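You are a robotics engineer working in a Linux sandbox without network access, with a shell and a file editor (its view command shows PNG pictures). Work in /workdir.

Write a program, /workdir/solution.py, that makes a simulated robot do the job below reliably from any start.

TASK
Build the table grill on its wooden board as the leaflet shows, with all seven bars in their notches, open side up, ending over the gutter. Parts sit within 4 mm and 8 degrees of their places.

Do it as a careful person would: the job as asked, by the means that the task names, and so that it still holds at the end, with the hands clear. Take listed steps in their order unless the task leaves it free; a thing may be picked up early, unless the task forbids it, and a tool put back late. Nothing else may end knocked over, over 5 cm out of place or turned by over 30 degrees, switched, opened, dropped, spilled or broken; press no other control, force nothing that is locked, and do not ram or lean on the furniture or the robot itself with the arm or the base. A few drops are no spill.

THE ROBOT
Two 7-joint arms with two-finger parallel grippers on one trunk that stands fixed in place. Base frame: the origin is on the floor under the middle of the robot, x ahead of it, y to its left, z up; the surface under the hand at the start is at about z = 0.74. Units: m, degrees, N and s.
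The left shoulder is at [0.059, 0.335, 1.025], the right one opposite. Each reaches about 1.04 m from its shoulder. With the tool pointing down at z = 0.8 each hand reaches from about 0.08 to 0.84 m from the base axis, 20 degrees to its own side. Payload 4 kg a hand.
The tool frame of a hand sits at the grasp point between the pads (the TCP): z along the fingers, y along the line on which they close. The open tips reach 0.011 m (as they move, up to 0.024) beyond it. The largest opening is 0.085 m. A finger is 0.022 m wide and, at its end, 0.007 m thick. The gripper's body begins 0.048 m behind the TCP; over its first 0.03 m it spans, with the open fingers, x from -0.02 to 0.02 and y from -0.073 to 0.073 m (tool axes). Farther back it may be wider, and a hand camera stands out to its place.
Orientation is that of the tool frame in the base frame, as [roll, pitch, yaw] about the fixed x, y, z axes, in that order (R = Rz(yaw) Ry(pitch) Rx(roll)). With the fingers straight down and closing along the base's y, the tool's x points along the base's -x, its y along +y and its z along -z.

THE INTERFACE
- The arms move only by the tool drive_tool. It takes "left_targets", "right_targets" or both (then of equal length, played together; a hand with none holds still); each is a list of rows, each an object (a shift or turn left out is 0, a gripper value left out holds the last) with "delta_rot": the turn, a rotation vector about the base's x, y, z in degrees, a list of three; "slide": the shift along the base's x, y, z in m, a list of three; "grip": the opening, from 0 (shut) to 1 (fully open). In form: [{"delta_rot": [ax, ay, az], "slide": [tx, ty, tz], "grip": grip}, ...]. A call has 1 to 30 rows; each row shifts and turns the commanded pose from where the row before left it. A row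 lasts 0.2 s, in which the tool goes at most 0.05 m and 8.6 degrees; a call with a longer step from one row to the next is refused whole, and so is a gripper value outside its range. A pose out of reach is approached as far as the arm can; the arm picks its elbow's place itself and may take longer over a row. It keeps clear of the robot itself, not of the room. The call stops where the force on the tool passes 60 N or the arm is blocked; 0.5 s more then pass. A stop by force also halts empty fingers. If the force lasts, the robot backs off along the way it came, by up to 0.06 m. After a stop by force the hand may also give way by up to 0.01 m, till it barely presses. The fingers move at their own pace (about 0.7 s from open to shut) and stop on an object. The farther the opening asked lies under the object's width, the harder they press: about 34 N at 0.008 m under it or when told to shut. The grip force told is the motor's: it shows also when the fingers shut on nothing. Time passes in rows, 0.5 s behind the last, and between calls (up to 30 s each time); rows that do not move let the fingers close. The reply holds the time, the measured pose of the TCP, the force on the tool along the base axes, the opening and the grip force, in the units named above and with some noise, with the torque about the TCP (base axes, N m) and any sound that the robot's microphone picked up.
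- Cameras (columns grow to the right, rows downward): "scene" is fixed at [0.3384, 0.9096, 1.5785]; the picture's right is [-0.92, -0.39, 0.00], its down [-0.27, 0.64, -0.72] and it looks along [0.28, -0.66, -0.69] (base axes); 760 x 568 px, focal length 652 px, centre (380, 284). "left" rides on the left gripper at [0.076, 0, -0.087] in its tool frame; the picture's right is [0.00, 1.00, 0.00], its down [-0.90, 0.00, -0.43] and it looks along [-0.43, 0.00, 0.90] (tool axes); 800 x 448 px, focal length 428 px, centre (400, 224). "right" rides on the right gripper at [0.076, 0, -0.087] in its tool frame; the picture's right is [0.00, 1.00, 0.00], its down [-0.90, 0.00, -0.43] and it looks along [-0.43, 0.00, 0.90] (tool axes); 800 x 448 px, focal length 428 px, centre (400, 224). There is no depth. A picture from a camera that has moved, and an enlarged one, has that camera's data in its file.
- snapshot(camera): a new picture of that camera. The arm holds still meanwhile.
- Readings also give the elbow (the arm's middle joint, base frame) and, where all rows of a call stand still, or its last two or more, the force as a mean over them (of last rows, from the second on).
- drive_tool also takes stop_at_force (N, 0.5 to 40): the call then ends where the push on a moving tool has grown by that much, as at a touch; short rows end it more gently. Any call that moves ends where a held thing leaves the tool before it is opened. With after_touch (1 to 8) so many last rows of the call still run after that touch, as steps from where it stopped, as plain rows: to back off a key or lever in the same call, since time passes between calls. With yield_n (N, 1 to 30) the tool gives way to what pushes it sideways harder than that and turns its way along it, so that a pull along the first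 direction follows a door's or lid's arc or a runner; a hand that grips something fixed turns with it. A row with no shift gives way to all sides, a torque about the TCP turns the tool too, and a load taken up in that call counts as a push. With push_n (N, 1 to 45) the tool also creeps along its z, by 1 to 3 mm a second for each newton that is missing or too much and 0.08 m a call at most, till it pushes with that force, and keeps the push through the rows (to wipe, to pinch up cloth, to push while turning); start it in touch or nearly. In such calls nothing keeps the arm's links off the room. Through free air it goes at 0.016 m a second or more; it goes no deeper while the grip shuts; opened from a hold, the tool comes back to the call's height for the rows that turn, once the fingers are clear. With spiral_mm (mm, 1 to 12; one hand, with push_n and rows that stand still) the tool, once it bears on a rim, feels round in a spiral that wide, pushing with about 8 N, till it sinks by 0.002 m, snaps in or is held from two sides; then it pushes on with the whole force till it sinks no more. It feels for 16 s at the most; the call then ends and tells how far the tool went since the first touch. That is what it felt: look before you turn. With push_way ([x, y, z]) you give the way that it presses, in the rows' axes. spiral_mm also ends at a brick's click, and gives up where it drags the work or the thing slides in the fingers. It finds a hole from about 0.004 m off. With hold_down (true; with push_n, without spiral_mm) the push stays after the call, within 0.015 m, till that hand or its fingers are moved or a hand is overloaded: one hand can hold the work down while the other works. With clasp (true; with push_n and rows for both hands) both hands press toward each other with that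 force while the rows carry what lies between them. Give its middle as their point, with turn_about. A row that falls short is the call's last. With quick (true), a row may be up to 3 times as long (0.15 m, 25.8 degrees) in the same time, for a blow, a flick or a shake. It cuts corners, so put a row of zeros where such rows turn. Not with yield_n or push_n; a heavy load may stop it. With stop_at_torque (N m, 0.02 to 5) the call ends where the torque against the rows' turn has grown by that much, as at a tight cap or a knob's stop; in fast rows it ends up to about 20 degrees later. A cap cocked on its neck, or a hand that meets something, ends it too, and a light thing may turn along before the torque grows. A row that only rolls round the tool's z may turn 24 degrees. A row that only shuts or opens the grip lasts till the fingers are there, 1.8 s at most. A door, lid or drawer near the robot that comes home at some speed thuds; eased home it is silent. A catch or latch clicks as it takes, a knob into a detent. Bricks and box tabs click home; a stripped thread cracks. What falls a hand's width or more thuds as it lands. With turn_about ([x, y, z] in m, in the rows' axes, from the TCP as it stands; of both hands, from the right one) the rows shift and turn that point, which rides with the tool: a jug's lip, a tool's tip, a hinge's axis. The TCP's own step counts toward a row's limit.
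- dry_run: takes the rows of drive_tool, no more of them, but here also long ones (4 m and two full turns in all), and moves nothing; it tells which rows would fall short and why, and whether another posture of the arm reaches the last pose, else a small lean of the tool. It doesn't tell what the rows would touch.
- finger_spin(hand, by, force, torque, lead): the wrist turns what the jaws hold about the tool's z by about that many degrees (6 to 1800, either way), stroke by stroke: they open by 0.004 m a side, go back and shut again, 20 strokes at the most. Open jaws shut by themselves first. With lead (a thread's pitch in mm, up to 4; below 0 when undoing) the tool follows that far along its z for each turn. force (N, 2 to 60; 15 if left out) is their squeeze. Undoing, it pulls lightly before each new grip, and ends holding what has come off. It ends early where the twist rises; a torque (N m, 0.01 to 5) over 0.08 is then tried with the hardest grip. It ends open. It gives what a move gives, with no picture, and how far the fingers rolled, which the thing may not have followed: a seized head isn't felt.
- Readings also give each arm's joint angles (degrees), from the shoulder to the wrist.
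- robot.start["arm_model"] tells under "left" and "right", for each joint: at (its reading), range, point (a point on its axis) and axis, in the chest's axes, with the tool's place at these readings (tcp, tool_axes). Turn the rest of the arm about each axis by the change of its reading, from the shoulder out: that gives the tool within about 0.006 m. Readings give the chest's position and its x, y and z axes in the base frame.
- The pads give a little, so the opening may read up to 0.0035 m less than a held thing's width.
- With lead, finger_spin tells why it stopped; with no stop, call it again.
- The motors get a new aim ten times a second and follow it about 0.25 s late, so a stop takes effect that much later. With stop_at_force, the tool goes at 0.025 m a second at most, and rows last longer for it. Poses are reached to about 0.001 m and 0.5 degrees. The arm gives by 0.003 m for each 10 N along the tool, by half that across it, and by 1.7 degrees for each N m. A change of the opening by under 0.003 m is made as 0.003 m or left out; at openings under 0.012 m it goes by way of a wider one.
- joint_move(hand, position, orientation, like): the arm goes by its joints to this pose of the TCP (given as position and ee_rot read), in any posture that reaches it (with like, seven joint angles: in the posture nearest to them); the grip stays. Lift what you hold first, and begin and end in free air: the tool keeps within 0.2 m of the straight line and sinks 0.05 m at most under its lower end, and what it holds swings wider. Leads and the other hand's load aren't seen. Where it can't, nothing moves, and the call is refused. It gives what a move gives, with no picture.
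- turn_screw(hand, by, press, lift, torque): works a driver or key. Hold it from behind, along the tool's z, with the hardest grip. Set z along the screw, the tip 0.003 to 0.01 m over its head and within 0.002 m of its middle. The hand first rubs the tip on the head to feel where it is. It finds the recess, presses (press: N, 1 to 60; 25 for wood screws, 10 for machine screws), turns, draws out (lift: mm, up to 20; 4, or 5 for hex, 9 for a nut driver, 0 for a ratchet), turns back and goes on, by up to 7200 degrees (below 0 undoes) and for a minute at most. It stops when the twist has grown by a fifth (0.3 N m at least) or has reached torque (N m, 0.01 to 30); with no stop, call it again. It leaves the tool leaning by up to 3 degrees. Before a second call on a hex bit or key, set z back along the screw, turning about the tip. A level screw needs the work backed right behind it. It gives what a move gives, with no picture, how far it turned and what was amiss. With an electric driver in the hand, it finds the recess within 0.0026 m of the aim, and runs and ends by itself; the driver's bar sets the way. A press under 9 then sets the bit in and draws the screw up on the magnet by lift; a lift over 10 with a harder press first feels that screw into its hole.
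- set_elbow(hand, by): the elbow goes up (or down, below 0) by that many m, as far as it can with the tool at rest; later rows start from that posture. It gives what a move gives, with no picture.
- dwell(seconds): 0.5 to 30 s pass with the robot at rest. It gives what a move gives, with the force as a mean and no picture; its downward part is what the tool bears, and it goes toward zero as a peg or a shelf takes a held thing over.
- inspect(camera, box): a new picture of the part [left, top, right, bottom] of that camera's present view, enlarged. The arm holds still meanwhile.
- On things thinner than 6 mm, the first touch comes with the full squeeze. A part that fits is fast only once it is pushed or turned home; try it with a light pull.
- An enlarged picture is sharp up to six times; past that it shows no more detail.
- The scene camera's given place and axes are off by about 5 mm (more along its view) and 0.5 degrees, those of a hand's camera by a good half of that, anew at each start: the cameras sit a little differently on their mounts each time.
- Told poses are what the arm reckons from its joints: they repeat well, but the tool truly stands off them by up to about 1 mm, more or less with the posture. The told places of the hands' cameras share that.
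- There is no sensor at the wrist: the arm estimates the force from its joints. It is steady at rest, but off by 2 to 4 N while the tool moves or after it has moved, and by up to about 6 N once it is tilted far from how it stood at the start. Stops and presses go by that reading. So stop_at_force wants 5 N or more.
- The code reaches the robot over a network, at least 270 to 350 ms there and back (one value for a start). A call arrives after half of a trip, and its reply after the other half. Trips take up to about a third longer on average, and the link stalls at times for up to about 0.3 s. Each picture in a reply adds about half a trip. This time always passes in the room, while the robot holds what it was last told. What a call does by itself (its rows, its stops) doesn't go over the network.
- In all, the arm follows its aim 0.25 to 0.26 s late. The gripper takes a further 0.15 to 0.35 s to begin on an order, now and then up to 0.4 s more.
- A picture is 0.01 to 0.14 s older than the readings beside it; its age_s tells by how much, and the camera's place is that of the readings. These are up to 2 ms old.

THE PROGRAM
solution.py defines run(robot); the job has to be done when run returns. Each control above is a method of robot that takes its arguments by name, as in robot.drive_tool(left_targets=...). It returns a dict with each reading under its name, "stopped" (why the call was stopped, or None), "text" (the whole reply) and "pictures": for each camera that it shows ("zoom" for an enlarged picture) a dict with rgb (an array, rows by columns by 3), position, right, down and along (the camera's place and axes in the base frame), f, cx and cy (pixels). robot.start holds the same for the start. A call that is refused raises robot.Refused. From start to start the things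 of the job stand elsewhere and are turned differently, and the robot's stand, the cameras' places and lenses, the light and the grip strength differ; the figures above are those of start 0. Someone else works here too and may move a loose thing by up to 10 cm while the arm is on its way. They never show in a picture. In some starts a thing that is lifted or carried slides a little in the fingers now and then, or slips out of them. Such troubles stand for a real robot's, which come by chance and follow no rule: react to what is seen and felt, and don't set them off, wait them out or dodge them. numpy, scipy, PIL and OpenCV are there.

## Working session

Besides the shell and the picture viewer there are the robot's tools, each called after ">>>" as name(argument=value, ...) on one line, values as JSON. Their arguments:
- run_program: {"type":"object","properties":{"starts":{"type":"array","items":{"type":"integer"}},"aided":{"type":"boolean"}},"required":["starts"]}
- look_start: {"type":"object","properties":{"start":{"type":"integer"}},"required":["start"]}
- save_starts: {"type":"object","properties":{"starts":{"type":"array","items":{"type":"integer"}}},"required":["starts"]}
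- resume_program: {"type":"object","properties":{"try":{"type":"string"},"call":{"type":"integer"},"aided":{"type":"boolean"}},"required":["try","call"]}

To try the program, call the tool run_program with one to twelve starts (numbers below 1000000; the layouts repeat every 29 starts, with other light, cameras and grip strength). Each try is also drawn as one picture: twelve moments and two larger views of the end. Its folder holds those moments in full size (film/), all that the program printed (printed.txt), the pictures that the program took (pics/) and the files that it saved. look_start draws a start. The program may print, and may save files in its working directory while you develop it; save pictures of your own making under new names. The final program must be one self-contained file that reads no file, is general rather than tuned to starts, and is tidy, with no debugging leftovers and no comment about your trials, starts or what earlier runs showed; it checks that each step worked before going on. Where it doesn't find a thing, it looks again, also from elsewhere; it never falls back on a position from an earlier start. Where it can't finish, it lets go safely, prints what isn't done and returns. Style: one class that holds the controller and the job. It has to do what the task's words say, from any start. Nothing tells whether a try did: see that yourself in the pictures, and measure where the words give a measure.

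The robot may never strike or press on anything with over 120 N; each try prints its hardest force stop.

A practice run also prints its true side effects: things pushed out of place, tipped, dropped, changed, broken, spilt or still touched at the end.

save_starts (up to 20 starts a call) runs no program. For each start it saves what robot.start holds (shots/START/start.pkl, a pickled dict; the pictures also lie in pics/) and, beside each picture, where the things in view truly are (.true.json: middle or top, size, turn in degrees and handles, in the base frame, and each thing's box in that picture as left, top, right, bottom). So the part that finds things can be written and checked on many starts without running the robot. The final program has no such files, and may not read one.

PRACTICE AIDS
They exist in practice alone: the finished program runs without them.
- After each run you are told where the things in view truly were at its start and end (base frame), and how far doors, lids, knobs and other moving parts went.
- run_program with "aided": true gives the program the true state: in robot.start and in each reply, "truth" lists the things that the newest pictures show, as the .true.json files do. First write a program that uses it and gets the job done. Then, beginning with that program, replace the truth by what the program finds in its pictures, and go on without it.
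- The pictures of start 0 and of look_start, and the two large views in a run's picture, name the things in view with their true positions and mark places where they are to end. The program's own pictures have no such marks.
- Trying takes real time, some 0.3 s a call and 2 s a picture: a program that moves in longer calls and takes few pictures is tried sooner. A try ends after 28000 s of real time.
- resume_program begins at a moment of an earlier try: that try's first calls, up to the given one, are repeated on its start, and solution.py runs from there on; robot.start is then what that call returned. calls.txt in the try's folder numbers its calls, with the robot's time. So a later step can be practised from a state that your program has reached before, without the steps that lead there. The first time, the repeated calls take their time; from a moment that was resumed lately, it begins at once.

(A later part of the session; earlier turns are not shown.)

>>> run_program(starts=[52,89,92,60,63,64], aided=true)

```text
start 52: the program ran to its end; ended at 1360 s after 632 calls; force stops 0; side effects: none; picture: runs/028_start52/film.png
truly, at the start (base frame, m): wooden grill board middle [0.7, 0.049, 0.752], turned -94.0 degrees; steel grill leg middle [0.837, 0.029, 0.772], turned 37.0 degrees; steel grill leg middle [0.508, 0.05, 0.772], turned 115.0 degrees; steel grill leg middle [0.534, 0.192, 0.772], turned -23.0 degrees; steel grill leg middle [0.527, -0.087, 0.772], turned 95.0 degrees; black fire pan middle [0.746, 0.383, 0.78], turned 85.0 degrees; brown ember pan middle [0.563, 0.336, 0.752], turned -84.0 degrees; brass grease gutter middle [0.992, 0.276, 0.75], turned 100.0 degrees; notched rail middle [0.781, -0.271, 0.765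], turned -72.0 degrees; notched rail middle [0.827, -0.257, 0.765], turned -72.0 degrees; steel channel bar middle [0.613, -0.131, 0.748], turned -87.0 degrees; steel channel bar middle [0.603, -0.168, 0.748], turned -88.0 degrees; steel channel bar middle [0.628, -0.223, 0.748], turned -93.0 degrees; steel channel bar middle [0.601, -0.267, 0.748], turned -91.0 degrees; steel channel bar middle [0.629, -0.316, 0.748], turned -95.0 degrees; steel channel bar middle [0.64, -0.491, 0.748], turned -101.0 degrees
truly, at the end (base frame, m): wooden grill board middle [0.701, 0.049, 0.752], turned -94.0 degrees; steel grill leg middle [0.635, -0.052, 0.784], turned 126.0 degrees; steel grill leg middle [0.754, -0.059, 0.784], turned 1.0 degrees; black fire pan middle [0.685, 0.05, 0.844], turned -94.0 degrees; brown ember pan middle [0.701, 0.049, 0.819], turned -94.0 degrees; brass grease gutter middle [0.608, 0.055, 0.841], turned -94.0 degrees; notched rail middle [0.75, 0.046, 0.851], turned 86.0 degrees; notched rail middle [0.654, 0.052, 0.851], turned 86.0 degrees; steel channel bar middle [0.698, 0.149, 0.868], turned -94.0 degrees; steel channel bar middle [0.697, 0.115, 0.868], turned -94.0 degrees; steel channel bar middle [0.688, -0.016, 0.868], turned -94.0 degrees; steel channel bar middle [0.686, -0.049, 0.868], turned 86.0 degrees; steel channel bar middle [0.696, 0.082, 0.868], turned 86.0 degrees; steel channel bar middle [0.691, 0.017, 0.868], turned -94.0 degrees; steel channel bar middle [0.692, 0.05, 0.868], turned -94.0 degrees; pine rail rest middle [0.803, -0.264, 0.75], turned -73.0 degrees
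446 DROP gutter 7 24
450 TROUBLE drive the fingers are empty
900 TROUBLE drive the fingers are empty
1122 TROUBLE check_hold the bar is not between the fingers
end 1359.7 seated 16

start 89: the program ran to its end; ended at 1196 s after 580 calls; force stops 0; side effects: none; picture: runs/028_start89/film.png
truly, at the start (base frame, m): wooden grill board middle [0.59, -0.013, 0.752], turned -89.0 degrees; steel grill leg middle [0.425, -0.094, 0.772], turned 2.0 degrees; steel grill leg middle [0.65, -0.211, 0.772], turned 77.0 degrees; steel grill leg middle [0.461, -0.13, 0.772], turned 48.0 degrees; steel grill leg middle [0.413, -0.205, 0.772], turned -27.0 degrees; black fire pan middle [0.672, 0.393, 0.78], turned 90.0 degrees; brown ember pan middle [0.481, 0.423, 0.752], turned -87.0 degrees; brass grease gutter middle [0.737, -0.013, 0.75], turned -88.0 degrees; notched rail middle [0.709, -0.345, 0.765], turned -83.0 degrees; notched rail middle [0.757, -0.339, 0.765], turned -83.0 degrees; steel channel bar middle [0.534, -0.175, 0.748], turned -89.0 degrees; steel channel bar middle [0.53, -0.225, 0.748], turned -91.0 degrees; steel channel bar middle [0.517, -0.267, 0.748], turned -94.0 degrees; steel channel bar middle [0.51, -0.314, 0.748], turned -90.0 degrees; steel channel bar middle [0.522, -0.36, 0.748], turned -89.0 degrees; steel channel bar middle [0.536, -0.412, 0.748], turned -85.0 degrees
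truly, at the end (base frame, m): wooden grill board middle [0.59, -0.013, 0.752], turned -89.0 degrees; steel grill leg middle [0.531, -0.119, 0.784], turned 18.0 degrees; steel grill leg middle [0.651, -0.117, 0.784], turned 168.0 degrees; steel grill leg middle [0.649, 0.093, 0.784], turned -11.0 degrees; steel grill leg middle [0.529, 0.091, 0.784], turned -85.0 degrees; black fire pan middle [0.574, -0.014, 0.844], turned -90.0 degrees; brown ember pan middle [0.59, -0.014, 0.819], turned 91.0 degrees; brass grease gutter middle [0.496, -0.016, 0.841], turned -89.0 degrees; notched rail middle [0.638, -0.013, 0.851], turned -90.0 degrees; notched rail middle [0.542, -0.014, 0.851], turned -89.0 degrees; steel channel bar middle [0.582, -0.113, 0.868], turned -90.0 degrees; steel channel bar middle [0.58, 0.085, 0.868], turned -89.0 degrees; steel channel bar middle [0.581, 0.052, 0.868], turned -89.0 degrees; steel channel bar middle [0.581, 0.019, 0.868], turned -90.0 degrees; steel channel bar middle [0.581, -0.014, 0.868], turned -89.0 degrees; steel channel bar middle [0.582, -0.047, 0.868], turned -89.0 degrees
340 DROP ember 8 37
344 TROUBLE drive the fingers are empty
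475 TROUBLE drive the fingers are empty
562 DROP gutter 6 19
567 TROUBLE drive the fingers are empty
969 DROP bar 6 19
974 TROUBLE drive the fingers are empty
end 1195.4 seated 16

start 92: the program ran to its end; ended at 1460 s after 675 calls; force stops 0; side effects: none; picture: runs/028_start92/film.png
truly, at the start (base frame, m): wooden grill board middle [0.625, 0.047, 0.752], turned -85.0 degrees; steel grill leg middle [0.423, 0.064, 0.772], turned -11.0 degrees; steel grill leg middle [0.503, 0.107, 0.749], turned -143.0 degrees; steel grill leg middle [0.649, -0.139, 0.772], turned -27.0 degrees; steel grill leg middle [0.645, 0.249, 0.772], turned 82.0 degrees; black fire pan middle [0.715, 0.446, 0.78], turned 122.0 degrees; brown ember pan middle [0.465, 0.345, 0.752], turned -91.0 degrees; brass grease gutter middle [0.798, 0.065, 0.75], turned -73.0 degrees; notched rail middle [0.74, -0.29, 0.765], turned -85.0 degrees; notched rail middle [0.788, -0.286, 0.765], turned -85.0 degrees; steel channel bar middle [0.521, -0.141, 0.748], turned -94.0 degrees; steel channel bar middle [0.623, -0.497, 0.748], turned -117.0 degrees; steel channel bar middle [0.555, -0.188, 0.748], turned -89.0 degrees; steel channel bar middle [0.606, -0.245, 0.748], turned 90.0 degrees; steel channel bar middle [0.596, -0.306, 0.748], turned -86.0 degrees; steel channel bar middle [0.52, -0.348, 0.748], turned -92.0 degrees
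truly, at the end (base frame, m): wooden grill board middle [0.625, 0.047, 0.752], turned -85.0 degrees; steel grill leg middle [0.574, -0.063, 0.784], turned -65.0 degrees; steel grill leg middle [0.557, 0.147, 0.784], turned -134.0 degrees; steel grill leg middle [0.694, -0.053, 0.784], turned -38.0 degrees; steel grill leg middle [0.677, 0.156, 0.784], turned 117.0 degrees; black fire pan middle [0.61, 0.045, 0.844], turned -85.0 degrees; brown ember pan middle [0.626, 0.047, 0.819], turned 95.0 degrees; brass grease gutter middle [0.533, 0.038, 0.841], turned -85.0 degrees; notched rail middle [0.675, 0.05, 0.851], turned -85.0 degrees; notched rail middle [0.579, 0.043, 0.851], turned 95.0 degrees; steel channel bar middle [0.61, 0.145, 0.868], turned -86.0 degrees; steel channel bar middle [0.625, -0.053, 0.868], turned -86.0 degrees; steel channel bar middle [0.613, 0.112, 0.868], turned -85.0 degrees; steel channel bar middle [0.615, 0.079, 0.868], turned 95.0 degrees; steel channel bar middle [0.617, 0.046, 0.868], turned -85.0 degrees; steel channel bar middle [0.62, 0.013, 0.868], turned -85.0 degrees
solution.py:1898: UserWarning: Gimbal lock detected. Setting third angle to zero since it is not possible to uniquely determine all angles.
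  if after: after(self, r, *a, **k)
solution.py:1388: UserWarning: Gimbal lock detected. Setting third angle to zero since it is not possible to uniquely determine all angles.
  return fit_pose(views, SHAPES[thing.kind], thing.pose, sigma, outlines(self.others(thing)),
332 DROP ember 10 35
337 TROUBLE drive the fingers are empty
463 DROP gutter 4 17
468 TROUBLE drive the fingers are empty
595 DROP rail 3 19
599 TROUBLE drive the fingers are empty
729 DROP rail 5 21
734 TROUBLE drive the fingers are empty
770 TROUBLE choose no rail can be found and reached
840 TROUBLE choose no rail can be found and reached
953 TROUBLE choose no rail can be found and reached
end 1460.0 seated 16

start 60: the program ran to its end; ended at 2746 s after 1083 calls; force stops 0; side effects: none; picture: runs/028_start60/film.png
truly, at the start (base frame, m): wooden grill board middle [0.59, -0.013, 0.752], turned -89.0 degrees; steel grill leg middle [0.425, -0.094, 0.772], turned 2.0 degrees; steel grill leg middle [0.65, -0.211, 0.772], turned 77.0 degrees; steel grill leg middle [0.461, -0.13, 0.772], turned 48.0 degrees; steel grill leg middle [0.413, -0.205, 0.772], turned -27.0 degrees; black fire pan middle [0.672, 0.393, 0.78], turned 90.0 degrees; brown ember pan middle [0.481, 0.423, 0.752], turned -87.0 degrees; brass grease gutter middle [0.737, -0.013, 0.75], turned -88.0 degrees; notched rail middle [0.709, -0.345, 0.765], turned -83.0 degrees; notched rail middle [0.757, -0.339, 0.765], turned -83.0 degrees; steel channel bar middle [0.534, -0.175, 0.748], turned -89.0 degrees; steel channel bar middle [0.53, -0.225, 0.748], turned -91.0 degrees; steel channel bar middle [0.517, -0.267, 0.748], turned -94.0 degrees; steel channel bar middle [0.51, -0.314, 0.748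], turned -90.0 degrees; steel channel bar middle [0.522, -0.36, 0.748], turned -89.0 degrees; steel channel bar middle [0.536, -0.412, 0.748], turned -85.0 degrees
truly, at the end (base frame, m): wooden grill board middle [0.59, -0.013, 0.752], turned -89.0 degrees; steel grill leg middle [0.531, -0.119, 0.784], turned 22.0 degrees; steel grill leg middle [0.651, -0.118, 0.784], turned 168.0 degrees; steel grill leg middle [0.648, 0.092, 0.784], turned -12.0 degrees; steel grill leg middle [0.529, 0.091, 0.784], turned -85.0 degrees; black fire pan middle [0.573, -0.014, 0.844], turned -90.0 degrees; brown ember pan middle [0.59, -0.015, 0.819], turned 90.0 degrees; brass grease gutter middle [0.495, -0.016, 0.841], turned 90.0 degrees; notched rail middle [0.637, -0.014, 0.851], turned -90.0 degrees; notched rail middle [0.542, -0.015, 0.851], turned -90.0 degrees; steel channel bar middle [0.58, 0.052, 0.868], turned -90.0 degrees; steel channel bar middle [0.58, 0.084, 0.868], turned -90.0 degrees; steel channel bar middle [0.581, 0.019, 0.868], turned -90.0 degrees; steel channel bar middle [0.58, -0.014, 0.868], turned -90.0 degrees; steel channel bar middle [0.58, -0.047, 0.868], turned -90.0 degrees; steel channel bar middle [0.581, -0.08, 0.868], turned -90.0 degrees
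338 DROP ember 7 37
343 TROUBLE drive the fingers are empty
484 DROP gutter 10 43
488 TROUBLE drive the fingers are empty
578 TROUBLE pick the hand met something on its way to the gutter
665 TROUBLE pick the hand met something on its way to the gutter
700 TROUBLE choose no gutter can be found and reached
767 TROUBLE choose no gutter can be found and reached
1042 DROP rail 7 21
1046 TROUBLE drive the fingers are empty
1128 TROUBLE survey a part is missing
1222 TROUBLE survey a part is missing
1331 TROUBLE choose no rail can be found and reached
1432 TROUBLE choose no rail can be found and reached
1527 TROUBLE choose no rail can be found and reached
1628 TROUBLE choose no rail can be found and reached
1734 TROUBLE choose no rail can be found and reached
1834 TROUBLE choose no rail can be found and reached
1936 TROUBLE choose no rail can be found and reached
2034 TROUBLE choose no rail can be found and reached
2379 DROP bar 2 17
2384 TROUBLE drive the fingers are empty
2593 TROUBLE drive the fingers are empty
end 2745.4 seated 16

start 63: the program ran to its end; ended at 1391 s after 548 calls; force stops 0; side effects: none; picture: runs/028_start63/film.png
truly, at the start (base frame, m): wooden grill board middle [0.625, 0.047, 0.752], turned -85.0 degrees; steel grill leg middle [0.423, 0.064, 0.772], turned -11.0 degrees; steel grill leg middle [0.503, 0.107, 0.749], turned -143.0 degrees; steel grill leg middle [0.649, -0.139, 0.772], turned -27.0 degrees; steel grill leg middle [0.645, 0.249, 0.772], turned 82.0 degrees; black fire pan middle [0.715, 0.446, 0.78], turned 122.0 degrees; brown ember pan middle [0.465, 0.345, 0.752], turned -91.0 degrees; brass grease gutter middle [0.798, 0.065, 0.75], turned -73.0 degrees; notched rail middle [0.74, -0.29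, 0.765], turned -85.0 degrees; notched rail middle [0.788, -0.286, 0.765], turned -85.0 degrees; steel channel bar middle [0.521, -0.141, 0.748], turned -94.0 degrees; steel channel bar middle [0.623, -0.497, 0.748], turned -117.0 degrees; steel channel bar middle [0.555, -0.188, 0.748], turned -89.0 degrees; steel channel bar middle [0.606, -0.245, 0.748], turned 90.0 degrees; steel channel bar middle [0.596, -0.306, 0.748], turned -86.0 degrees; steel channel bar middle [0.52, -0.348, 0.748], turned -92.0 degrees
truly, at the end (base frame, m): wooden grill board middle [0.625, 0.047, 0.752], turned -85.0 degrees; steel grill leg middle [0.574, -0.062, 0.784], turned -65.0 degrees; steel grill leg middle [0.557, 0.147, 0.784], turned -134.0 degrees; steel grill leg middle [0.694, -0.052, 0.784], turned -37.0 degrees; steel grill leg middle [0.677, 0.157, 0.784], turned 116.0 degrees; black fire pan middle [0.61, 0.046, 0.844], turned -86.0 degrees; brown ember pan middle [0.626, 0.047, 0.819], turned 95.0 degrees; brass grease gutter middle [0.831, 0.139, 0.753], turned -72.0 degrees; notched rail middle [0.727, -0.29, 0.765], turned -90.0 degrees; notched rail middle [0.775, -0.291, 0.765], turned -91.0 degrees; steel channel bar middle [0.521, -0.141, 0.748], turned -94.0 degrees; steel channel bar middle [0.623, -0.497, 0.748], turned -117.0 degrees; steel channel bar middle [0.555, -0.188, 0.748], turned -89.0 degrees; steel channel bar middle [0.608, -0.245, 0.748], turned 90.0 degrees; steel channel bar middle [0.596, -0.306, 0.748], turned -86.0 degrees; steel channel bar middle [0.52, -0.348, 0.748], turned -92.0 degrees
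solution.py:1898: UserWarning: Gimbal lock detected. Setting third angle to zero since it is not possible to uniquely determine all angles.
  if after: after(self, r, *a, **k)
solution.py:1388: UserWarning: Gimbal lock detected. Setting third angle to zero since it is not possible to uniquely determine all angles.
  return fit_pose(views, SHAPES[thing.kind], thing.pose, sigma, outlines(self.others(thing)),
324 DROP ember 10 35
328 TROUBLE drive the fingers are empty
454 TROUBLE drive the fingers are empty
534 DROP gutter 3 18
538 TROUBLE drive the fingers are empty
624 TROUBLE pick the gutter is not where it was
704 TROUBLE pick the gutter is not where it was
791 TROUBLE drive the fingers are empty
861 TROUBLE pick the gutter is not where it was
939 TROUBLE pick the gutter is not where it was
1013 TROUBLE pick the gutter is not where it was
1087 TROUBLE pick the gutter is not where it was
1174 TROUBLE check_hold the gutter is not between the fingers
1251 TROUBLE pick the gutter is not where it was
1382 TROUBLE pick the hand met something on its way to the gutter
not done: gutter, rail, rail, bar, bar, bar, bar, bar, bar, bar
end 1390.8 seated 6

start 64: the program ran to its end; ended at 1276 s after 633 calls; force stops 0; side effects: none; picture: runs/028_start64/film.png
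truly, at the start (base frame, m): wooden grill board middle [0.709, 0.053, 0.752], turned -89.0 degrees; steel grill leg middle [0.512, 0.419, 0.772], turned 74.0 degrees; steel grill leg middle [0.627, 0.224, 0.772], turned 125.0 degrees; steel grill leg middle [0.707, -0.118, 0.772], turned -173.0 degrees; steel grill leg middle [0.59, 0.136, 0.772], turned 173.0 degrees; black fire pan middle [0.765, 0.457, 0.78], turned 22.0 degrees; brown ember pan middle [0.547, 0.3, 0.752], turned -95.0 degrees; brass grease gutter middle [0.851, 0.009, 0.75], turned 87.0 degrees; notched rail middle [0.757, -0.269, 0.765], turned -94.0 degrees; notched rail middle [0.805, -0.273, 0.765], turned -94.0 degrees; steel channel bar middle [0.576, -0.112, 0.748], turned -89.0 degrees; steel channel bar middle [0.576, -0.187, 0.748], turned -87.0 degrees; steel channel bar middle [0.7, -0.258, 0.748], turned -5.0 degrees; steel channel bar middle [0.466, -0.204, 0.748], turned 180.0 degrees; steel channel bar middle [0.556, -0.324, 0.748], turned -95.0 degrees; steel channel bar middle [0.608, -0.471, 0.748], turned 119.0 degrees
truly, at the end (base frame, m): wooden grill board middle [0.709, 0.053, 0.752], turned -89.0 degrees; steel grill leg middle [0.65, -0.053, 0.784], turned 90.0 degrees; steel grill leg middle [0.767, 0.159, 0.784], turned -159.0 degrees; steel grill leg middle [0.77, -0.051, 0.784], turned 159.0 degrees; steel grill leg middle [0.647, 0.158, 0.784], turned 129.0 degrees; black fire pan middle [0.693, 0.053, 0.844], turned -89.0 degrees; brown ember pan middle [0.709, 0.053, 0.819], turned -89.0 degrees; brass grease gutter middle [0.616, 0.054, 0.841], turned 91.0 degrees; notched rail middle [0.758, 0.053, 0.851], turned -89.0 degrees; notched rail middle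 [0.662, 0.052, 0.851], turned -89.0 degrees; steel channel bar middle [0.7, 0.152, 0.868], turned -89.0 degrees; steel channel bar middle [0.7, 0.119, 0.868], turned -89.0 degrees; steel channel bar middle [0.7, 0.086, 0.868], turned -89.0 degrees; steel channel bar middle [0.7, 0.053, 0.868], turned 91.0 degrees; steel channel bar middle [0.701, -0.013, 0.868], turned -89.0 degrees; steel channel bar middle [0.701, 0.02, 0.868], turned 91.0 degrees
321 DROP ember 2 16
326 TROUBLE drive the fingers are empty
444 DROP gutter 9 29
449 TROUBLE drive the fingers are empty
510 TROUBLE pick the hand met something on its way to the gutter
575 TROUBLE pick the hand met something on its way to the gutter
667 TROUBLE hand_over the hand met something on its way to the gutter
end 1275.7 seated 16
```

```bash
cd /workdir; cat lg; ./lg 028 63 530 1400 170 | grep -v "travel\|drive \|look" | head -120
```

```text
#!/bin/bash
# lg RUN START T0 T1 [width]
awk -v a=$3 -v b=$4 '$1>=a && $1<=b' /workdir/runs/$1_start$2/log.txt | grep -v " thing \|mounts" | sed 's/  */ /g; s/ own (.*//; s/-0\.0/0/g; s/\.0\b//g' | cut -c1-${5:-210}
 532.1 PLACE
 533.9 TEST DROP gutter [814.8 134.4 834.6|-0.1 0.1 -73.3] 3 18
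 538.5 BACK_OFF
 540.8 SURVEY
 557.8 HUNT
 557.8 PARK
 579.1 HUNT#37 gutter ev 18 q 0.36 w 0.34 [834.3 140.4 740.4|-0.3 0 108.7] TRUE(-3 -1 3 h6) around [814.68 134.3 740. ] cpu 5.3
 579.1 PLAN gutter cost 2.3 seat None part [725.8 -235.5 740|0 0 89.9] take right [725.9 -187.5 772|180 0 89.9] 26 46 put right [591.6 -564 772|180 0 -30] 38 meet False h
 579.1 PICK
 579.1 PARK
 623.9 fit#38 gutter q 0.32 w 0.00 (0.8 1.2 0|0 0 0.2) [726.6 -234.3 740|0 0 90.1] TRUE(104 373 3 h6)
 623.9 TROUBLE in pick : the gutter is not where it was
 623.9 BACK_OFF
 627 SURVEY
 642.8 HUNT
 642.8 PARK
 665.9 HUNT#39 gutter ev 0 q 0.00 w 0.00 [541.5 41.3 841|90 0 -85.6] TRUE(299 99 -88 h0) around [ 725.84 -235.49 747.87] cpu 5.5
 665.9 PLAN gutter cost 7.7 seat 0 part [725.2 -219.2 740|0 0 90] take right [709.7 -266 772.7|167.8 9.8 87.9] 2.5 10.5 put right [523.4 -7.1 864|180 10 94.4] 14.5 meet F
 665.9 PICK
 665.9 PARK
 703.7 fit#40 gutter q 0.42 w 0.01 (1 -0.5 0|0 0 0) [726.3 -219.6 740|0 0 89.9] TRUE(105 359 3 h6)
 703.7 TROUBLE in pick : the gutter is not where it was
 703.7 BACK_OFF
 707.1 SURVEY
 723 HUNT
 723 PARK
 742.6 HUNT#41 gutter ev 0 q 0.00 w 0.00 [521.2 39.8 841|-90 0 -85.7] TRUE(300 98 -88 h0) around [ 725.22 -219.15 747.39] cpu 5
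 742.6 PLAN gutter cost 8.4 seat 0 part [731.5 -316.6 740|0 0 93.5] take right [711.3 -264.6 772.3|162.8 9.6 90.6] 2.5 10.5 put right [515.4 92.7 864|180 10 94.3] 14.5 me
 742.6 PICK
 742.6 PARK
 779.4 fit#42 gutter q 0.45 w 0.23 (-3.6 -1.3 0|0 0 -2.3) [727.9 -317.9 740|0 0 91.3] TRUE(103 457 3 h6)
 790.9 BACK_OFF
 793.5 SURVEY
 809.4 HUNT
 809.4 PARK
 828.9 HUNT#43 gutter ev 0 q 0.00 w 0.00 [530.9 40.5 831|0 0 -85.7] TRUE(300 98 -88 h6) around [ 729.01 -318.12 747.96] cpu 5.1
 828.9 PLAN gutter cost 4.6 seat 0 part [803.8 -729.3 740|0 0 0.1] take right [812 -717.6 769|180 -40 0.1] 2.5 7.5 put right [518.5 47.8 860|-180 -40 94.3] 6.5 meet False
 828.9 PICK
 828.9 PARK
 860.6 fit#44 gutter q 0.15 w 0.00 (1 -6.3 0|0 0 -0.2) [804.8 -735.6 740|0 0 -0.1] TRUE(26 875 3 h6)
 860.6 TROUBLE in pick : the gutter is not where it was
 860.6 BACK_OFF
 863.8 SURVEY
 881.3 HUNT
 881.3 PARK
 901.2 HUNT#45 gutter ev 0 q 0.00 w 0.00 [531.5 40.6 851|180 0 -85.7] TRUE(300 98 -88 h6) around [ 803.77 -729.33 740. ] cpu 3.8
 901.2 PLAN gutter cost 4.3 seat None part [725.9 -207.4 740|0 0 90.1] take right [725.8 -159.4 767|180 0 -89.9] 26 39 put right [563.6 -557.6 767|180 0 -15] 38 meet Fals
 901.2 PICK
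 901.2 PARK
 938.8 fit#46 gutter q 0.39 w 0.07 (1.7 0 0|0 0 -0.2) [727.5 -207.4 740|0 0 89.9] TRUE(103 346 3 h6)
 938.8 TROUBLE in pick : the gutter is not where it was
 938.8 BACK_OFF
 942.1 SURVEY
 958.4 HUNT
 958.4 PARK
 978.3 HUNT#47 gutter ev 0 q 0.00 w 0.00 [541.3 41.4 841|90 0 -85.6] TRUE(300 98 -88 h0) around [ 725.87 -207.42 746.87] cpu 5.3
 978.3 PLAN gutter cost 3.4 seat None part [725.4 -244 740|0 0 91.3] take right [724.4 -196 772|180 0 91.3] 26 46 put right [591.6 -564 772|180 0 -30] 38 meet False held 
 978.3 PICK
 978.3 PARK
1013.4 fit#48 gutter q 0.40 w 0.00 (1.9 0.8 0|0 0 -1.2) [727.3 -243.1 740|0 0 90.1] TRUE(104 382 3 h6)
1013.4 TROUBLE in pick : the gutter is not where it was
1013.4 BACK_OFF
1016.5 SURVEY
1032.5 HUNT
1032.5 PARK
1053.7 HUNT#49 gutter ev 0 q 0.00 w 0.00 [521 39.7 841|-90 0 -85.6] TRUE(300 99 -88 h0) around [ 725.4 -243.98 748.29] cpu 5.4
1053.7 PLAN gutter cost 4.5 seat 0 part [803.2 -729.1 740|0 0 0.1] take right [825.4 -717.3 771.3|180 -40 0.1] 2.5 10.5 put right [517.6 61.8 862.3|-180 -40 94.4] 6.5 mee
1053.7 PICK
1053.7 PARK
1087.1 fit#50 gutter q 0.24 w 0.19 (-0.2 -6.8 0|0 0 -0.3) [802.9 -735.9 740|0 0 -0.2] TRUE(28 875 3 h6)
1087.1 TROUBLE in pick : the gutter is not where it was
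1087.1 BACK_OFF
1090.2 SURVEY
1106.9 HUNT
1106.9 PARK
1125.2 HUNT#51 gutter ev 0 q 0.00 w 0.00 [530.9 40.4 831|0 0 -85.6] TRUE(300 99 -88 h6) around [ 803.15 -729.14 740. ] cpu 4
1125.2 PLAN gutter cost 3.4 seat None part [731.3 -316.3 740|0 0 94.4] take right [727.6 -268.5 772|180 0 94.4] 26 46 put right [591.6 -564 772|180 0 -30] 38 meet False h
1125.2 PICK
1125.2 PARK
1161.5 fit#52 gutter q 0.53 w 0.29 (-4.2 -0.8 0|0 0 -4.4) [727.2 -317.1 740|0 0 90] TRUE(104 456 3 h6)
1174.4 TROUBLE in check_hold : the gutter is not between the fingers
1174.4 BACK_OFF
1180.9 SURVEY
1196.5 HUNT
1196.5 PARK
1215.9 HUNT#53 gutter ev 0 q 0.00 w 0.00 [541.4 41.2 841|90 0 -85.7] TRUE(300 99 -88 h0) around [ 727.66 -316.64 747.73] cpu 5.3
1215.9 PLAN gutter cost 3.7 seat None part [720.1 -316.2 740|0 0 90.4] take right [719.8 -268.2 772|180 0 90.4] 26 46 put right [591.6 -564 772|180 0 -30] 38 meet False h
1215.9 PICK
1215.9 PARK
1250.9 fit#54 gutter q 0.33 w 0.30 (4.2 -1.3 0|0 0 0.7) [724.3 -317.5 740|0 0 91.1] TRUE(107 457 3 h6)
1250.9 TROUBLE in pick : the gutter is not where it was
1250.9 BACK_OFF
1254.1 SURVEY
1272 HUNT
1272 PARK
1291.2 HUNT#55 gutter ev 0 q 0.00 w 0.00 [521.6 39.7 841|-90 0 -85.6] TRUE(299 99 -88 h0) around [ 720.08 -316.25 748.74] cpu 5.1
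1291.2 HUNT
1291.2 PARK
1346.7 HUNT#56 bar ev 179 q 0.36 w 0.00 [706.1 151.4 771.6|-3.7 -4.2 90.9] TRUE(-185 -292 -32 h-13) around [625.32 47.33 811.95] cpu 12.3
1346.7 PLAN gutter cost 3 seat 0 part [542.7 -302.7 740|0 0 90.1] take right [530.8 -252.7 773.3|180 0 90.1] 2.5 15.5 put right [516 89.4 864.3|180 0 94.4] 14.5 meet Fals
1346.7 PICK
1346.7 PARK
1374.7 fit#57 gutter q 0.42 w 0.29 (-2.5 -0.4 0|0 0 -0.1) [540.1 -303 740|0 0 90] TRUE(291 442 3 h6)
1382.3 TROUBLE in pick : the hand met something on its way to the gutter
1382.3 FINISH
1382.3 BACK_OFF
1384.5 PARK
1384.5 PARK
```

```bash
cd /workdir && ./lg 028 60 480 2200 200 | grep "HUNT#\|PLAN\|TROUBLE\|DROP" | head -60; echo; ./lg 028 92 590 1100 200 | grep "HUNT#\|PLAN\|TROUBLE\|DROP" | head -40; echo; ./lg 028 64 440 800 200 | grep "HUNT#\|PLAN\|TROUBLE\|DROP\|fit#" | head -30
```

```text
 483.9 TEST DROP gutter [699.3 -4 995|-0.2 0.1 -88.4] 10 43
 488.1 TROUBLE in drive : the fingers are empty
 531.1 HUNT#35 gutter ev 345 q 0.67 w 0.63 [708.7 -0.2 739.9|0.6 0 89.2] TRUE(0 1 0 h-0) around [699.48 -4.15 761. ] cpu 5.7
 531.1 PLAN gutter cost 7.6 seat 0 part [708.7 -0.2 739.9|0.6 0 89.2] take right [721 12.3 774.8|179.3 20 -91] 2.5 10.5 put right [483.6 -27.8 866|-180 20 90.6] 14.5 meet False held [23.9 11.8 28.6|18
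 578 TROUBLE in pick : the hand met something on its way to the gutter
 619.3 HUNT#37 gutter ev 402 q 0.68 w 0.64 [708.4 -0.3 737.7|2.3 -2.3 89.4] TRUE(0 2 2 h-10) around [709. -0.38 752.6 ] cpu 5.9
 619.3 PLAN gutter cost 7.8 seat 0 part [708.4 -0.3 737.7|2.3 -2.3 89.4] take right [721 -55.5 771|177.6 12.3 -91] 2.5 10.5 put right [481.2 38.6 867|-180 10 90.5] 14.5 meet False held [-46.6 11.7 44.
 664.6 TROUBLE in pick : the hand met something on its way to the gutter
 699.7 HUNT#39 gutter ev 682 q 0.70 w 0.69 [699.8 0 748.1|88.5 -0.8 89] TRUE(-1 1 2 h-9) around [708.86 0.37 752.6 ] cpu 5.3
 699.7 TROUBLE in choose : no gutter can be found and reached
 767.3 HUNT#40 gutter ev 325 q 0.63 w 0.58 [718.3 -0.1 751.7|-89.8 0.2 88.1] TRUE(1 1 -2 h-7) around [709.75 -0.22 753.12] cpu 5.6
 767.3 TROUBLE in choose : no gutter can be found and reached
 832.8 HUNT#41 gutter ev 446 q 0.63 w 0.58 [709.6 0.8 739.4|0.8 0.1 89.1] TRUE(-1 0 1 h-1) around [708.29 0.25 753.98] cpu 5.5
 832.8 PLAN gutter cost 7.5 seat 0 part [709.6 0.8 739.4|0.8 0.1 89.1] take left [724.2 29.7 770|-171.1 29.8 93.5] 2.5 10.5 put left [482.1 -43.9 861.9|-180 30 -89.5] 6.5 meet False held [-9.8 -11.8 4
 911.2 PLAN rail cost 2 seat 0 part [708.1 -344 748|0 0 96.8] take right [708.1 -344 794.4|180 0 96.8] 4 24 put right [636.6 -13.4 880.4|-180 0 90.5] 8 meet False held [0 0 46.4|180 0 180] cpu 1.1
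1016.6 PLAN rail cost 0.3 seat 1 part [755.4 -338.4 748|0 0 96.8] take right [755.2 -336.3 782.2|-180 10 96.8] 4 24 put right [540.4 -13 868.2|-180 10 90.4] 16 meet False held [3.8 0 34|180 -10 180] c
1041.6 TEST DROP rail [743.6 -340.4 927.3|-0.1 -0.1 -83] 7 21
1046 TROUBLE in drive : the fingers are empty
1080.4 HUNT#62 rail ev 968 q 0.75 w 0.70 [730.7 -332.9 761|89 -0.1 103.2] TRUE(1 -0 1 h-1) around [ 743.35 -340.08 746.5 ] cpu 8
1128.2 HUNT#63 bar ev -394 q 0.17 w 0.04 [668.8 -20.9 853.1|-38.1 -38.8 95.3] TRUE(-23 -234 -110 h-102) around [588.35 -13.54 815.11] cpu 13.5
1128.2 TROUBLE in survey : a part is missing
1177.4 HUNT#64 rail ev 0 q 0.00 w 0.00 [540.5 -15 834|0 0 -89.5] TRUE(97 -0 -0 h0) around [ 747.7 -328.94 740. ] cpu 7.4
1222.1 HUNT#65 bar ev 97 q 0.38 w 0.03 [631 10.3 811.2|7.6 0 90.4] TRUE(-102 -235 -71 h-2) around [588.28 -13.61 815.35] cpu 13.3
1222.1 TROUBLE in survey : a part is missing
1304.7 HUNT#66 rail ev -51 q 0.35 w 0.12 [674.5 -99.2 764.8|2.6 1 90.5] TRUE(-38 84 69 h-4) around [588.01 -13.72 815.36] cpu 8.6
1330.6 HUNT#67 rail ev 0 q 0.00 w 0.00 [540.2 -15 834|0 0 -89.5] TRUE(97 0 -0 h0) around [ 747.7 -328.94 740. ] cpu 7.4
1330.6 TROUBLE in choose : no rail can be found and reached
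1409.3 HUNT#68 rail ev 234 q 0.32 w 0.00 [714.2 -22 736.6|-7.6 3.4 89.7] TRUE(-75 6 97 h-15) around [588.33 -13.57 815.35] cpu 8.6
1431.6 HUNT#69 rail ev 0 q 0.00 w 0.00 [543.2 -15.3 832.4|2.1 -1.3 -92.1] TRUE(94 -0 1 h-5) around [ 747.7 -328.94 740. ] cpu 7.5
1431.6 TROUBLE in choose : no rail can be found and reached
1505.1 HUNT#70 rail ev 90 q 0.32 w 0.13 [713.4 -70.4 740.2|-6 0.7 89.5] TRUE(-75 55 93 h-3) around [588.8 -13.46 815.36] cpu 8.6
1526.7 HUNT#71 rail ev 0 q 0.00 w 0.00 [541 -14.7 834|0 0 -89.6] TRUE(96 -0 -0 h0) around [ 747.7 -328.94 740. ] cpu 7.1
1526.7 TROUBLE in choose : no rail can be found and reached
1602.4 HUNT#72 rail ev -73 q 0.31 w 0.15 [682.4 -93.5 790.6|-7.1 -31.7 98.1] TRUE(-45 88 46 h-121) around [588.38 -13.52 815.35] cpu 9
1628.2 HUNT#73 rail ev 0 q 0.00 w 0.00 [540.6 -14.8 834|0 0 -89.5] TRUE(96 -0 -0 h0) around [ 747.7 -328.94 740. ] cpu 7.4
1628.2 TROUBLE in choose : no rail can be found and reached
1709.5 HUNT#74 rail ev 214 q 0.32 w 0.00 [713.8 -23.9 736.8|-7.7 2.5 89.9] TRUE(-74 8 97 h-11) around [588.29 -13.66 815.5 ] cpu 8.5
1734.4 HUNT#75 rail ev 0 q 0.00 w 0.00 [545.1 -14.7 831.1|1.8 -0.8 -89.1] TRUE(92 -1 2 h-3) around [ 747.7 -328.94 740. ] cpu 7.4
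1734.4 TROUBLE in choose : no rail can be found and reached
1809.8 HUNT#76 rail ev -44 q 0.19 w 0.09 [471.3 -4.6 756.8|0.2 1.8 98.1] TRUE(166 -11 77 h-7) around [588.44 -13.48 815.11] cpu 8.9
1833.5 HUNT#77 rail ev 0 q 0.00 w 0.00 [540.6 -14.8 834|0 0 -89.4] TRUE(96 -0 -0 h0) around [ 747.7 -328.94 740. ] cpu 7.2
1833.5 TROUBLE in choose : no rail can be found and reached
1909.9 HUNT#78 rail ev -94 q 0.17 w 0.03 [688.6 21.5 757.3|-9.7 6.2 78.6] TRUE(-49 -39 77 h-26) around [588.42 -13.45 815.36] cpu 8.6
1935.9 HUNT#79 rail ev 0 q 0.00 w 0.00 [540.6 -14.7 834|0 0 -89.6] TRUE(96 -0 -0 h0) around [ 747.7 -328.94 740. ] cpu 7.3
1935.9 TROUBLE in choose : no rail can be found and reached
2010.1 HUNT#80 rail ev 111 q 0.34 w 0.02 [713.1 24.6 738.3|-5.4 -2.6 90.3] TRUE(-74 -39 95 h-11) around [588.41 -13.6 815.36] cpu 8.4
2033.8 HUNT#81 rail ev 0 q 0.00 w 0.00 [543.5 -15.3 831.5|3.2 -1.1 -90.4] TRUE(95 -0 2 h-5) around [ 747.7 -328.94 740. ] cpu 7.4
2033.8 TROUBLE in choose : no rail can be found and reached
2114.5 HUNT#82 rail ev 75 q 0.28 w 0.03 [713.4 -55.3 740.1|-5.8 0.9 89.5] TRUE(-75 40 94 h-4) around [588.24 -13.81 815.47] cpu 9
2137.8 HUNT#83 rail ev 1091 q 0.76 w 0.69 [730.9 -333.4 761.3|89.5 -0.1 103.2] TRUE(1 0 1 h-1) around [ 747.7 -328.94 740. ] cpu 7.3
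2137.8 PLAN rail cost 4.4 seat 1 part [730.9 -333.4 761.3|89.5 -0.1 103.2] take right [751.6 -345.5 780.7|179.5 -0.1 103.2] 35 55 put left [540.2 20.1 868.2|-180 -10 -89.6] 16 meet [587.7 87.1 935.1|-

 594.8 TEST DROP rail [739.5 -289.5 844|0.1 -0.2 -84.8] 3 19
 599.4 TROUBLE in drive : the fingers are empty
 636 HUNT#42 rail ev 653 q 0.70 w 0.50 [738.7 -289.1 748|0.4 -0.1 95.2] TRUE(0 0 -1 h-1) around [ 739.36 -289.6 747.43] cpu 7.8
 636 PLAN rail cost 2.6 seat 0 part [738.7 -289.1 748|0.4 -0.1 95.2] take right [740.9 -309.8 794|-179.6 -10.1 95.1] 4 24 put right [671.1 28.7 879.8|173.9 -9.9 95.5] 16 meet False held [12.4 0 48.9|1
 707.8 PLAN rail cost 1.7 seat 1 part [786.5 -286.2 748|0 0 95] take right [783.3 -286.5 782.2|173 0 95] 4 24 put right [577.8 42.3 868.4|180 0 94.7] 16 meet False held [0 0 34.4|180 0 0] cpu 0
 729.3 TEST DROP rail [787.9 -284.6 885|-7.1 0.1 95.3] 5 21
 733.8 TROUBLE in drive : the fingers are empty
 769.5 HUNT#49 rail ev 1211 q 0.82 w 0.81 [792.4 -285.6 762|89.9 -0.2 -87.9] TRUE(0 0 -0 h-1) around [ 785.68 -284.84 740. ] cpu 7.5
 769.5 TROUBLE in choose : no rail can be found and reached
 839.5 HUNT#50 rail ev 1078 q 0.75 w 0.72 [792.2 -285.2 762.1|89.8 0.1 -88] TRUE(0 -0 -0 h-0) around [ 774.88 -286.27 740. ] cpu 7.5
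 839.5 TROUBLE in choose : no rail can be found and reached
 904.2 HUNT#51 rail ev 1078 q 0.80 w 0.77 [792.4 -285.4 761.5|89.1 0.1 -87.9] TRUE(0 0 0 h-1) around [ 774.76 -285.86 740. ] cpu 7.4
 952.6 HUNT#52 bar ev -123 q 0.45 w 0.06 [666.5 60.4 843.2|3.3 -2.5 95.6] TRUE(-146 -201 -103 h-8) around [624.65 45.78 814.95] cpu 13.5
 952.6 TROUBLE in choose : no rail can be found and reached
1002.6 HUNT#53 rail ev 1226 q 0.83 w 0.81 [792.5 -285.3 762.4|90.9 -0.1 -87.9] TRUE(0 -0 -0 h-1) around [ 774.87 -286.01 740. ] cpu 7.9
1002.6 PLAN rail cost 4.6 seat 1 part [792.5 -285.3 762.4|90.9 -0.1 -87.9] take right [775.3 -302.4 777.4|179.1 0.1 92.1] 35 55 put left [580.3 7 868.2|-180 10 -85.5] 16 meet [576.7 -14.5 935.7|-46.3 
1098.2 PLAN bar cost 0.7 seat 0 part [520.6 -141.1 740|0 0 175.6] take left [505.4 -139.9 769.7|180 -10 -4.4] 16 36 put left [593.6 143 889.7|180 -10 4.5] 28 meet False held [9.9 0 31.9|180 -10 0] cpu

 444.5 TEST DROP gutter [731.2 279.2 951.4|0.8 1.6 23] 9 29
 448.9 TROUBLE in drive : the fingers are empty
 482 HUNT#35 gutter ev 49 q 0.43 w 0.36 [736.5 275.3 741|0.4 0 11.7] TRUE(0 -2 2 h6) around [731.51 279.37 740. ] cpu 5.3
 482 PLAN gutter cost 2.5 seat 0 part [736.5 275.3 741|0.4 0 11.7] take left [767.1 269.4 776|-179.6 -20 11.6] 2.5 15.5 put left [603.1 22.8 866|180 -20 -89.1] 14.5 meet False held [-39 -11.8 23.1|180
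 503.1 fit#36 gutter q 0.55 w 0.49 (1 -5.2 0|0 0 0.7) [737.6 270 741|0.4 0 12.4] TRUE(-1 3 2 h6)
 510.2 TROUBLE in pick : the hand met something on its way to the gutter
 548.3 HUNT#37 gutter ev 178 q 0.49 w 0.44 [737.9 270.6 741.3|-0.5 -0.1 12.5] TRUE(0 1 2 h5) around [737.57 269.97 740. ] cpu 5.4
 548.3 PLAN gutter cost 2.7 seat 0 part [737.9 270.6 741.3|-0.5 -0.1 12.5] take left [785.5 269.5 777.5|179.5 -10.1 12.6] 2.5 15.5 put left [603 5.3 867|180 -10 -89.3] 14.5 meet False held [-51.8 -11.
 568.2 fit#38 gutter q 0.50 w 0.44 (0.2 -1.1 0|0 0 0) [738.1 269.5 741.3|-0.5 -0.1 12.5] TRUE(-0 2 2 h5)
 575.3 TROUBLE in pick : the hand met something on its way to the gutter
 612.1 HUNT#39 gutter ev 823 q 0.74 w 0.71 [734.9 281.7 752.4|90 -0.1 12.2] TRUE(1 0 1 h-0) around [738.09 269.62 740. ] cpu 5.6
 612.1 PLAN gutter cost 5.7 seat 0 part [734.9 281.7 752.4|90 -0.1 12.2] take left [776.4 280.5 773.4|-180 -20.1 12.2] 20 40 put right [603 5.4 867|-180 10 90.8] 14.5 meet [580.2 5.5 932.1|46.6 7.5 -9
 633.4 fit#40 gutter q 0.81 w 0.76 (0 -0.3 0|0 0 0.1) [734.9 281.4 752.4|90 -0.1 12.3] TRUE(1 0 1 h-0)
 653.8 fit#41 gutter q 0.78 w 0.76 (0.5 -0.2 -0.5|0.1 -0.1 0.2) [580.4 6.6 931.9|46.6 7.6 -9.6] TRUE(-0 -1 0 h2)
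 667.2 TROUBLE in hand_over : the hand met something on its way to the gutter
 719.9 HUNT#42 gutter ev 832 q 0.75 w 0.48 [621.1 240.8 752.7|-89.8 0 -0.1] TRUE(-0 -1 0 h-0) around [620.4 249.85 740. ] cpu 5.6
 719.9 PLAN gutter cost 5.8 seat 0 part [621.1 240.8 752.7|-89.8 0 -0.1] take left [669.2 250.7 766.1|-179.8 0 -0.1] 20 40 put right [602 80 866|180 -20 90.8] 14.5 meet [578.6 14.7 936.8|-58.8 -5.4 -1
 741.9 fit#43 gutter q 0.71 w 0.47 (-0.6 -0.4 0|0 0 0) [620.6 240.4 752.7|-89.8 0 -0.1] TRUE(0 -0 0 h-0)
 772.6 fit#44 gutter q 0.77 w 0.65 (-0.4 -0.8 0.2|1.1 -0.5 0.3) [579.7 13.8 937.2|-57.9 -4.9 -143.6] TRUE(-0 1 0 h3)
```

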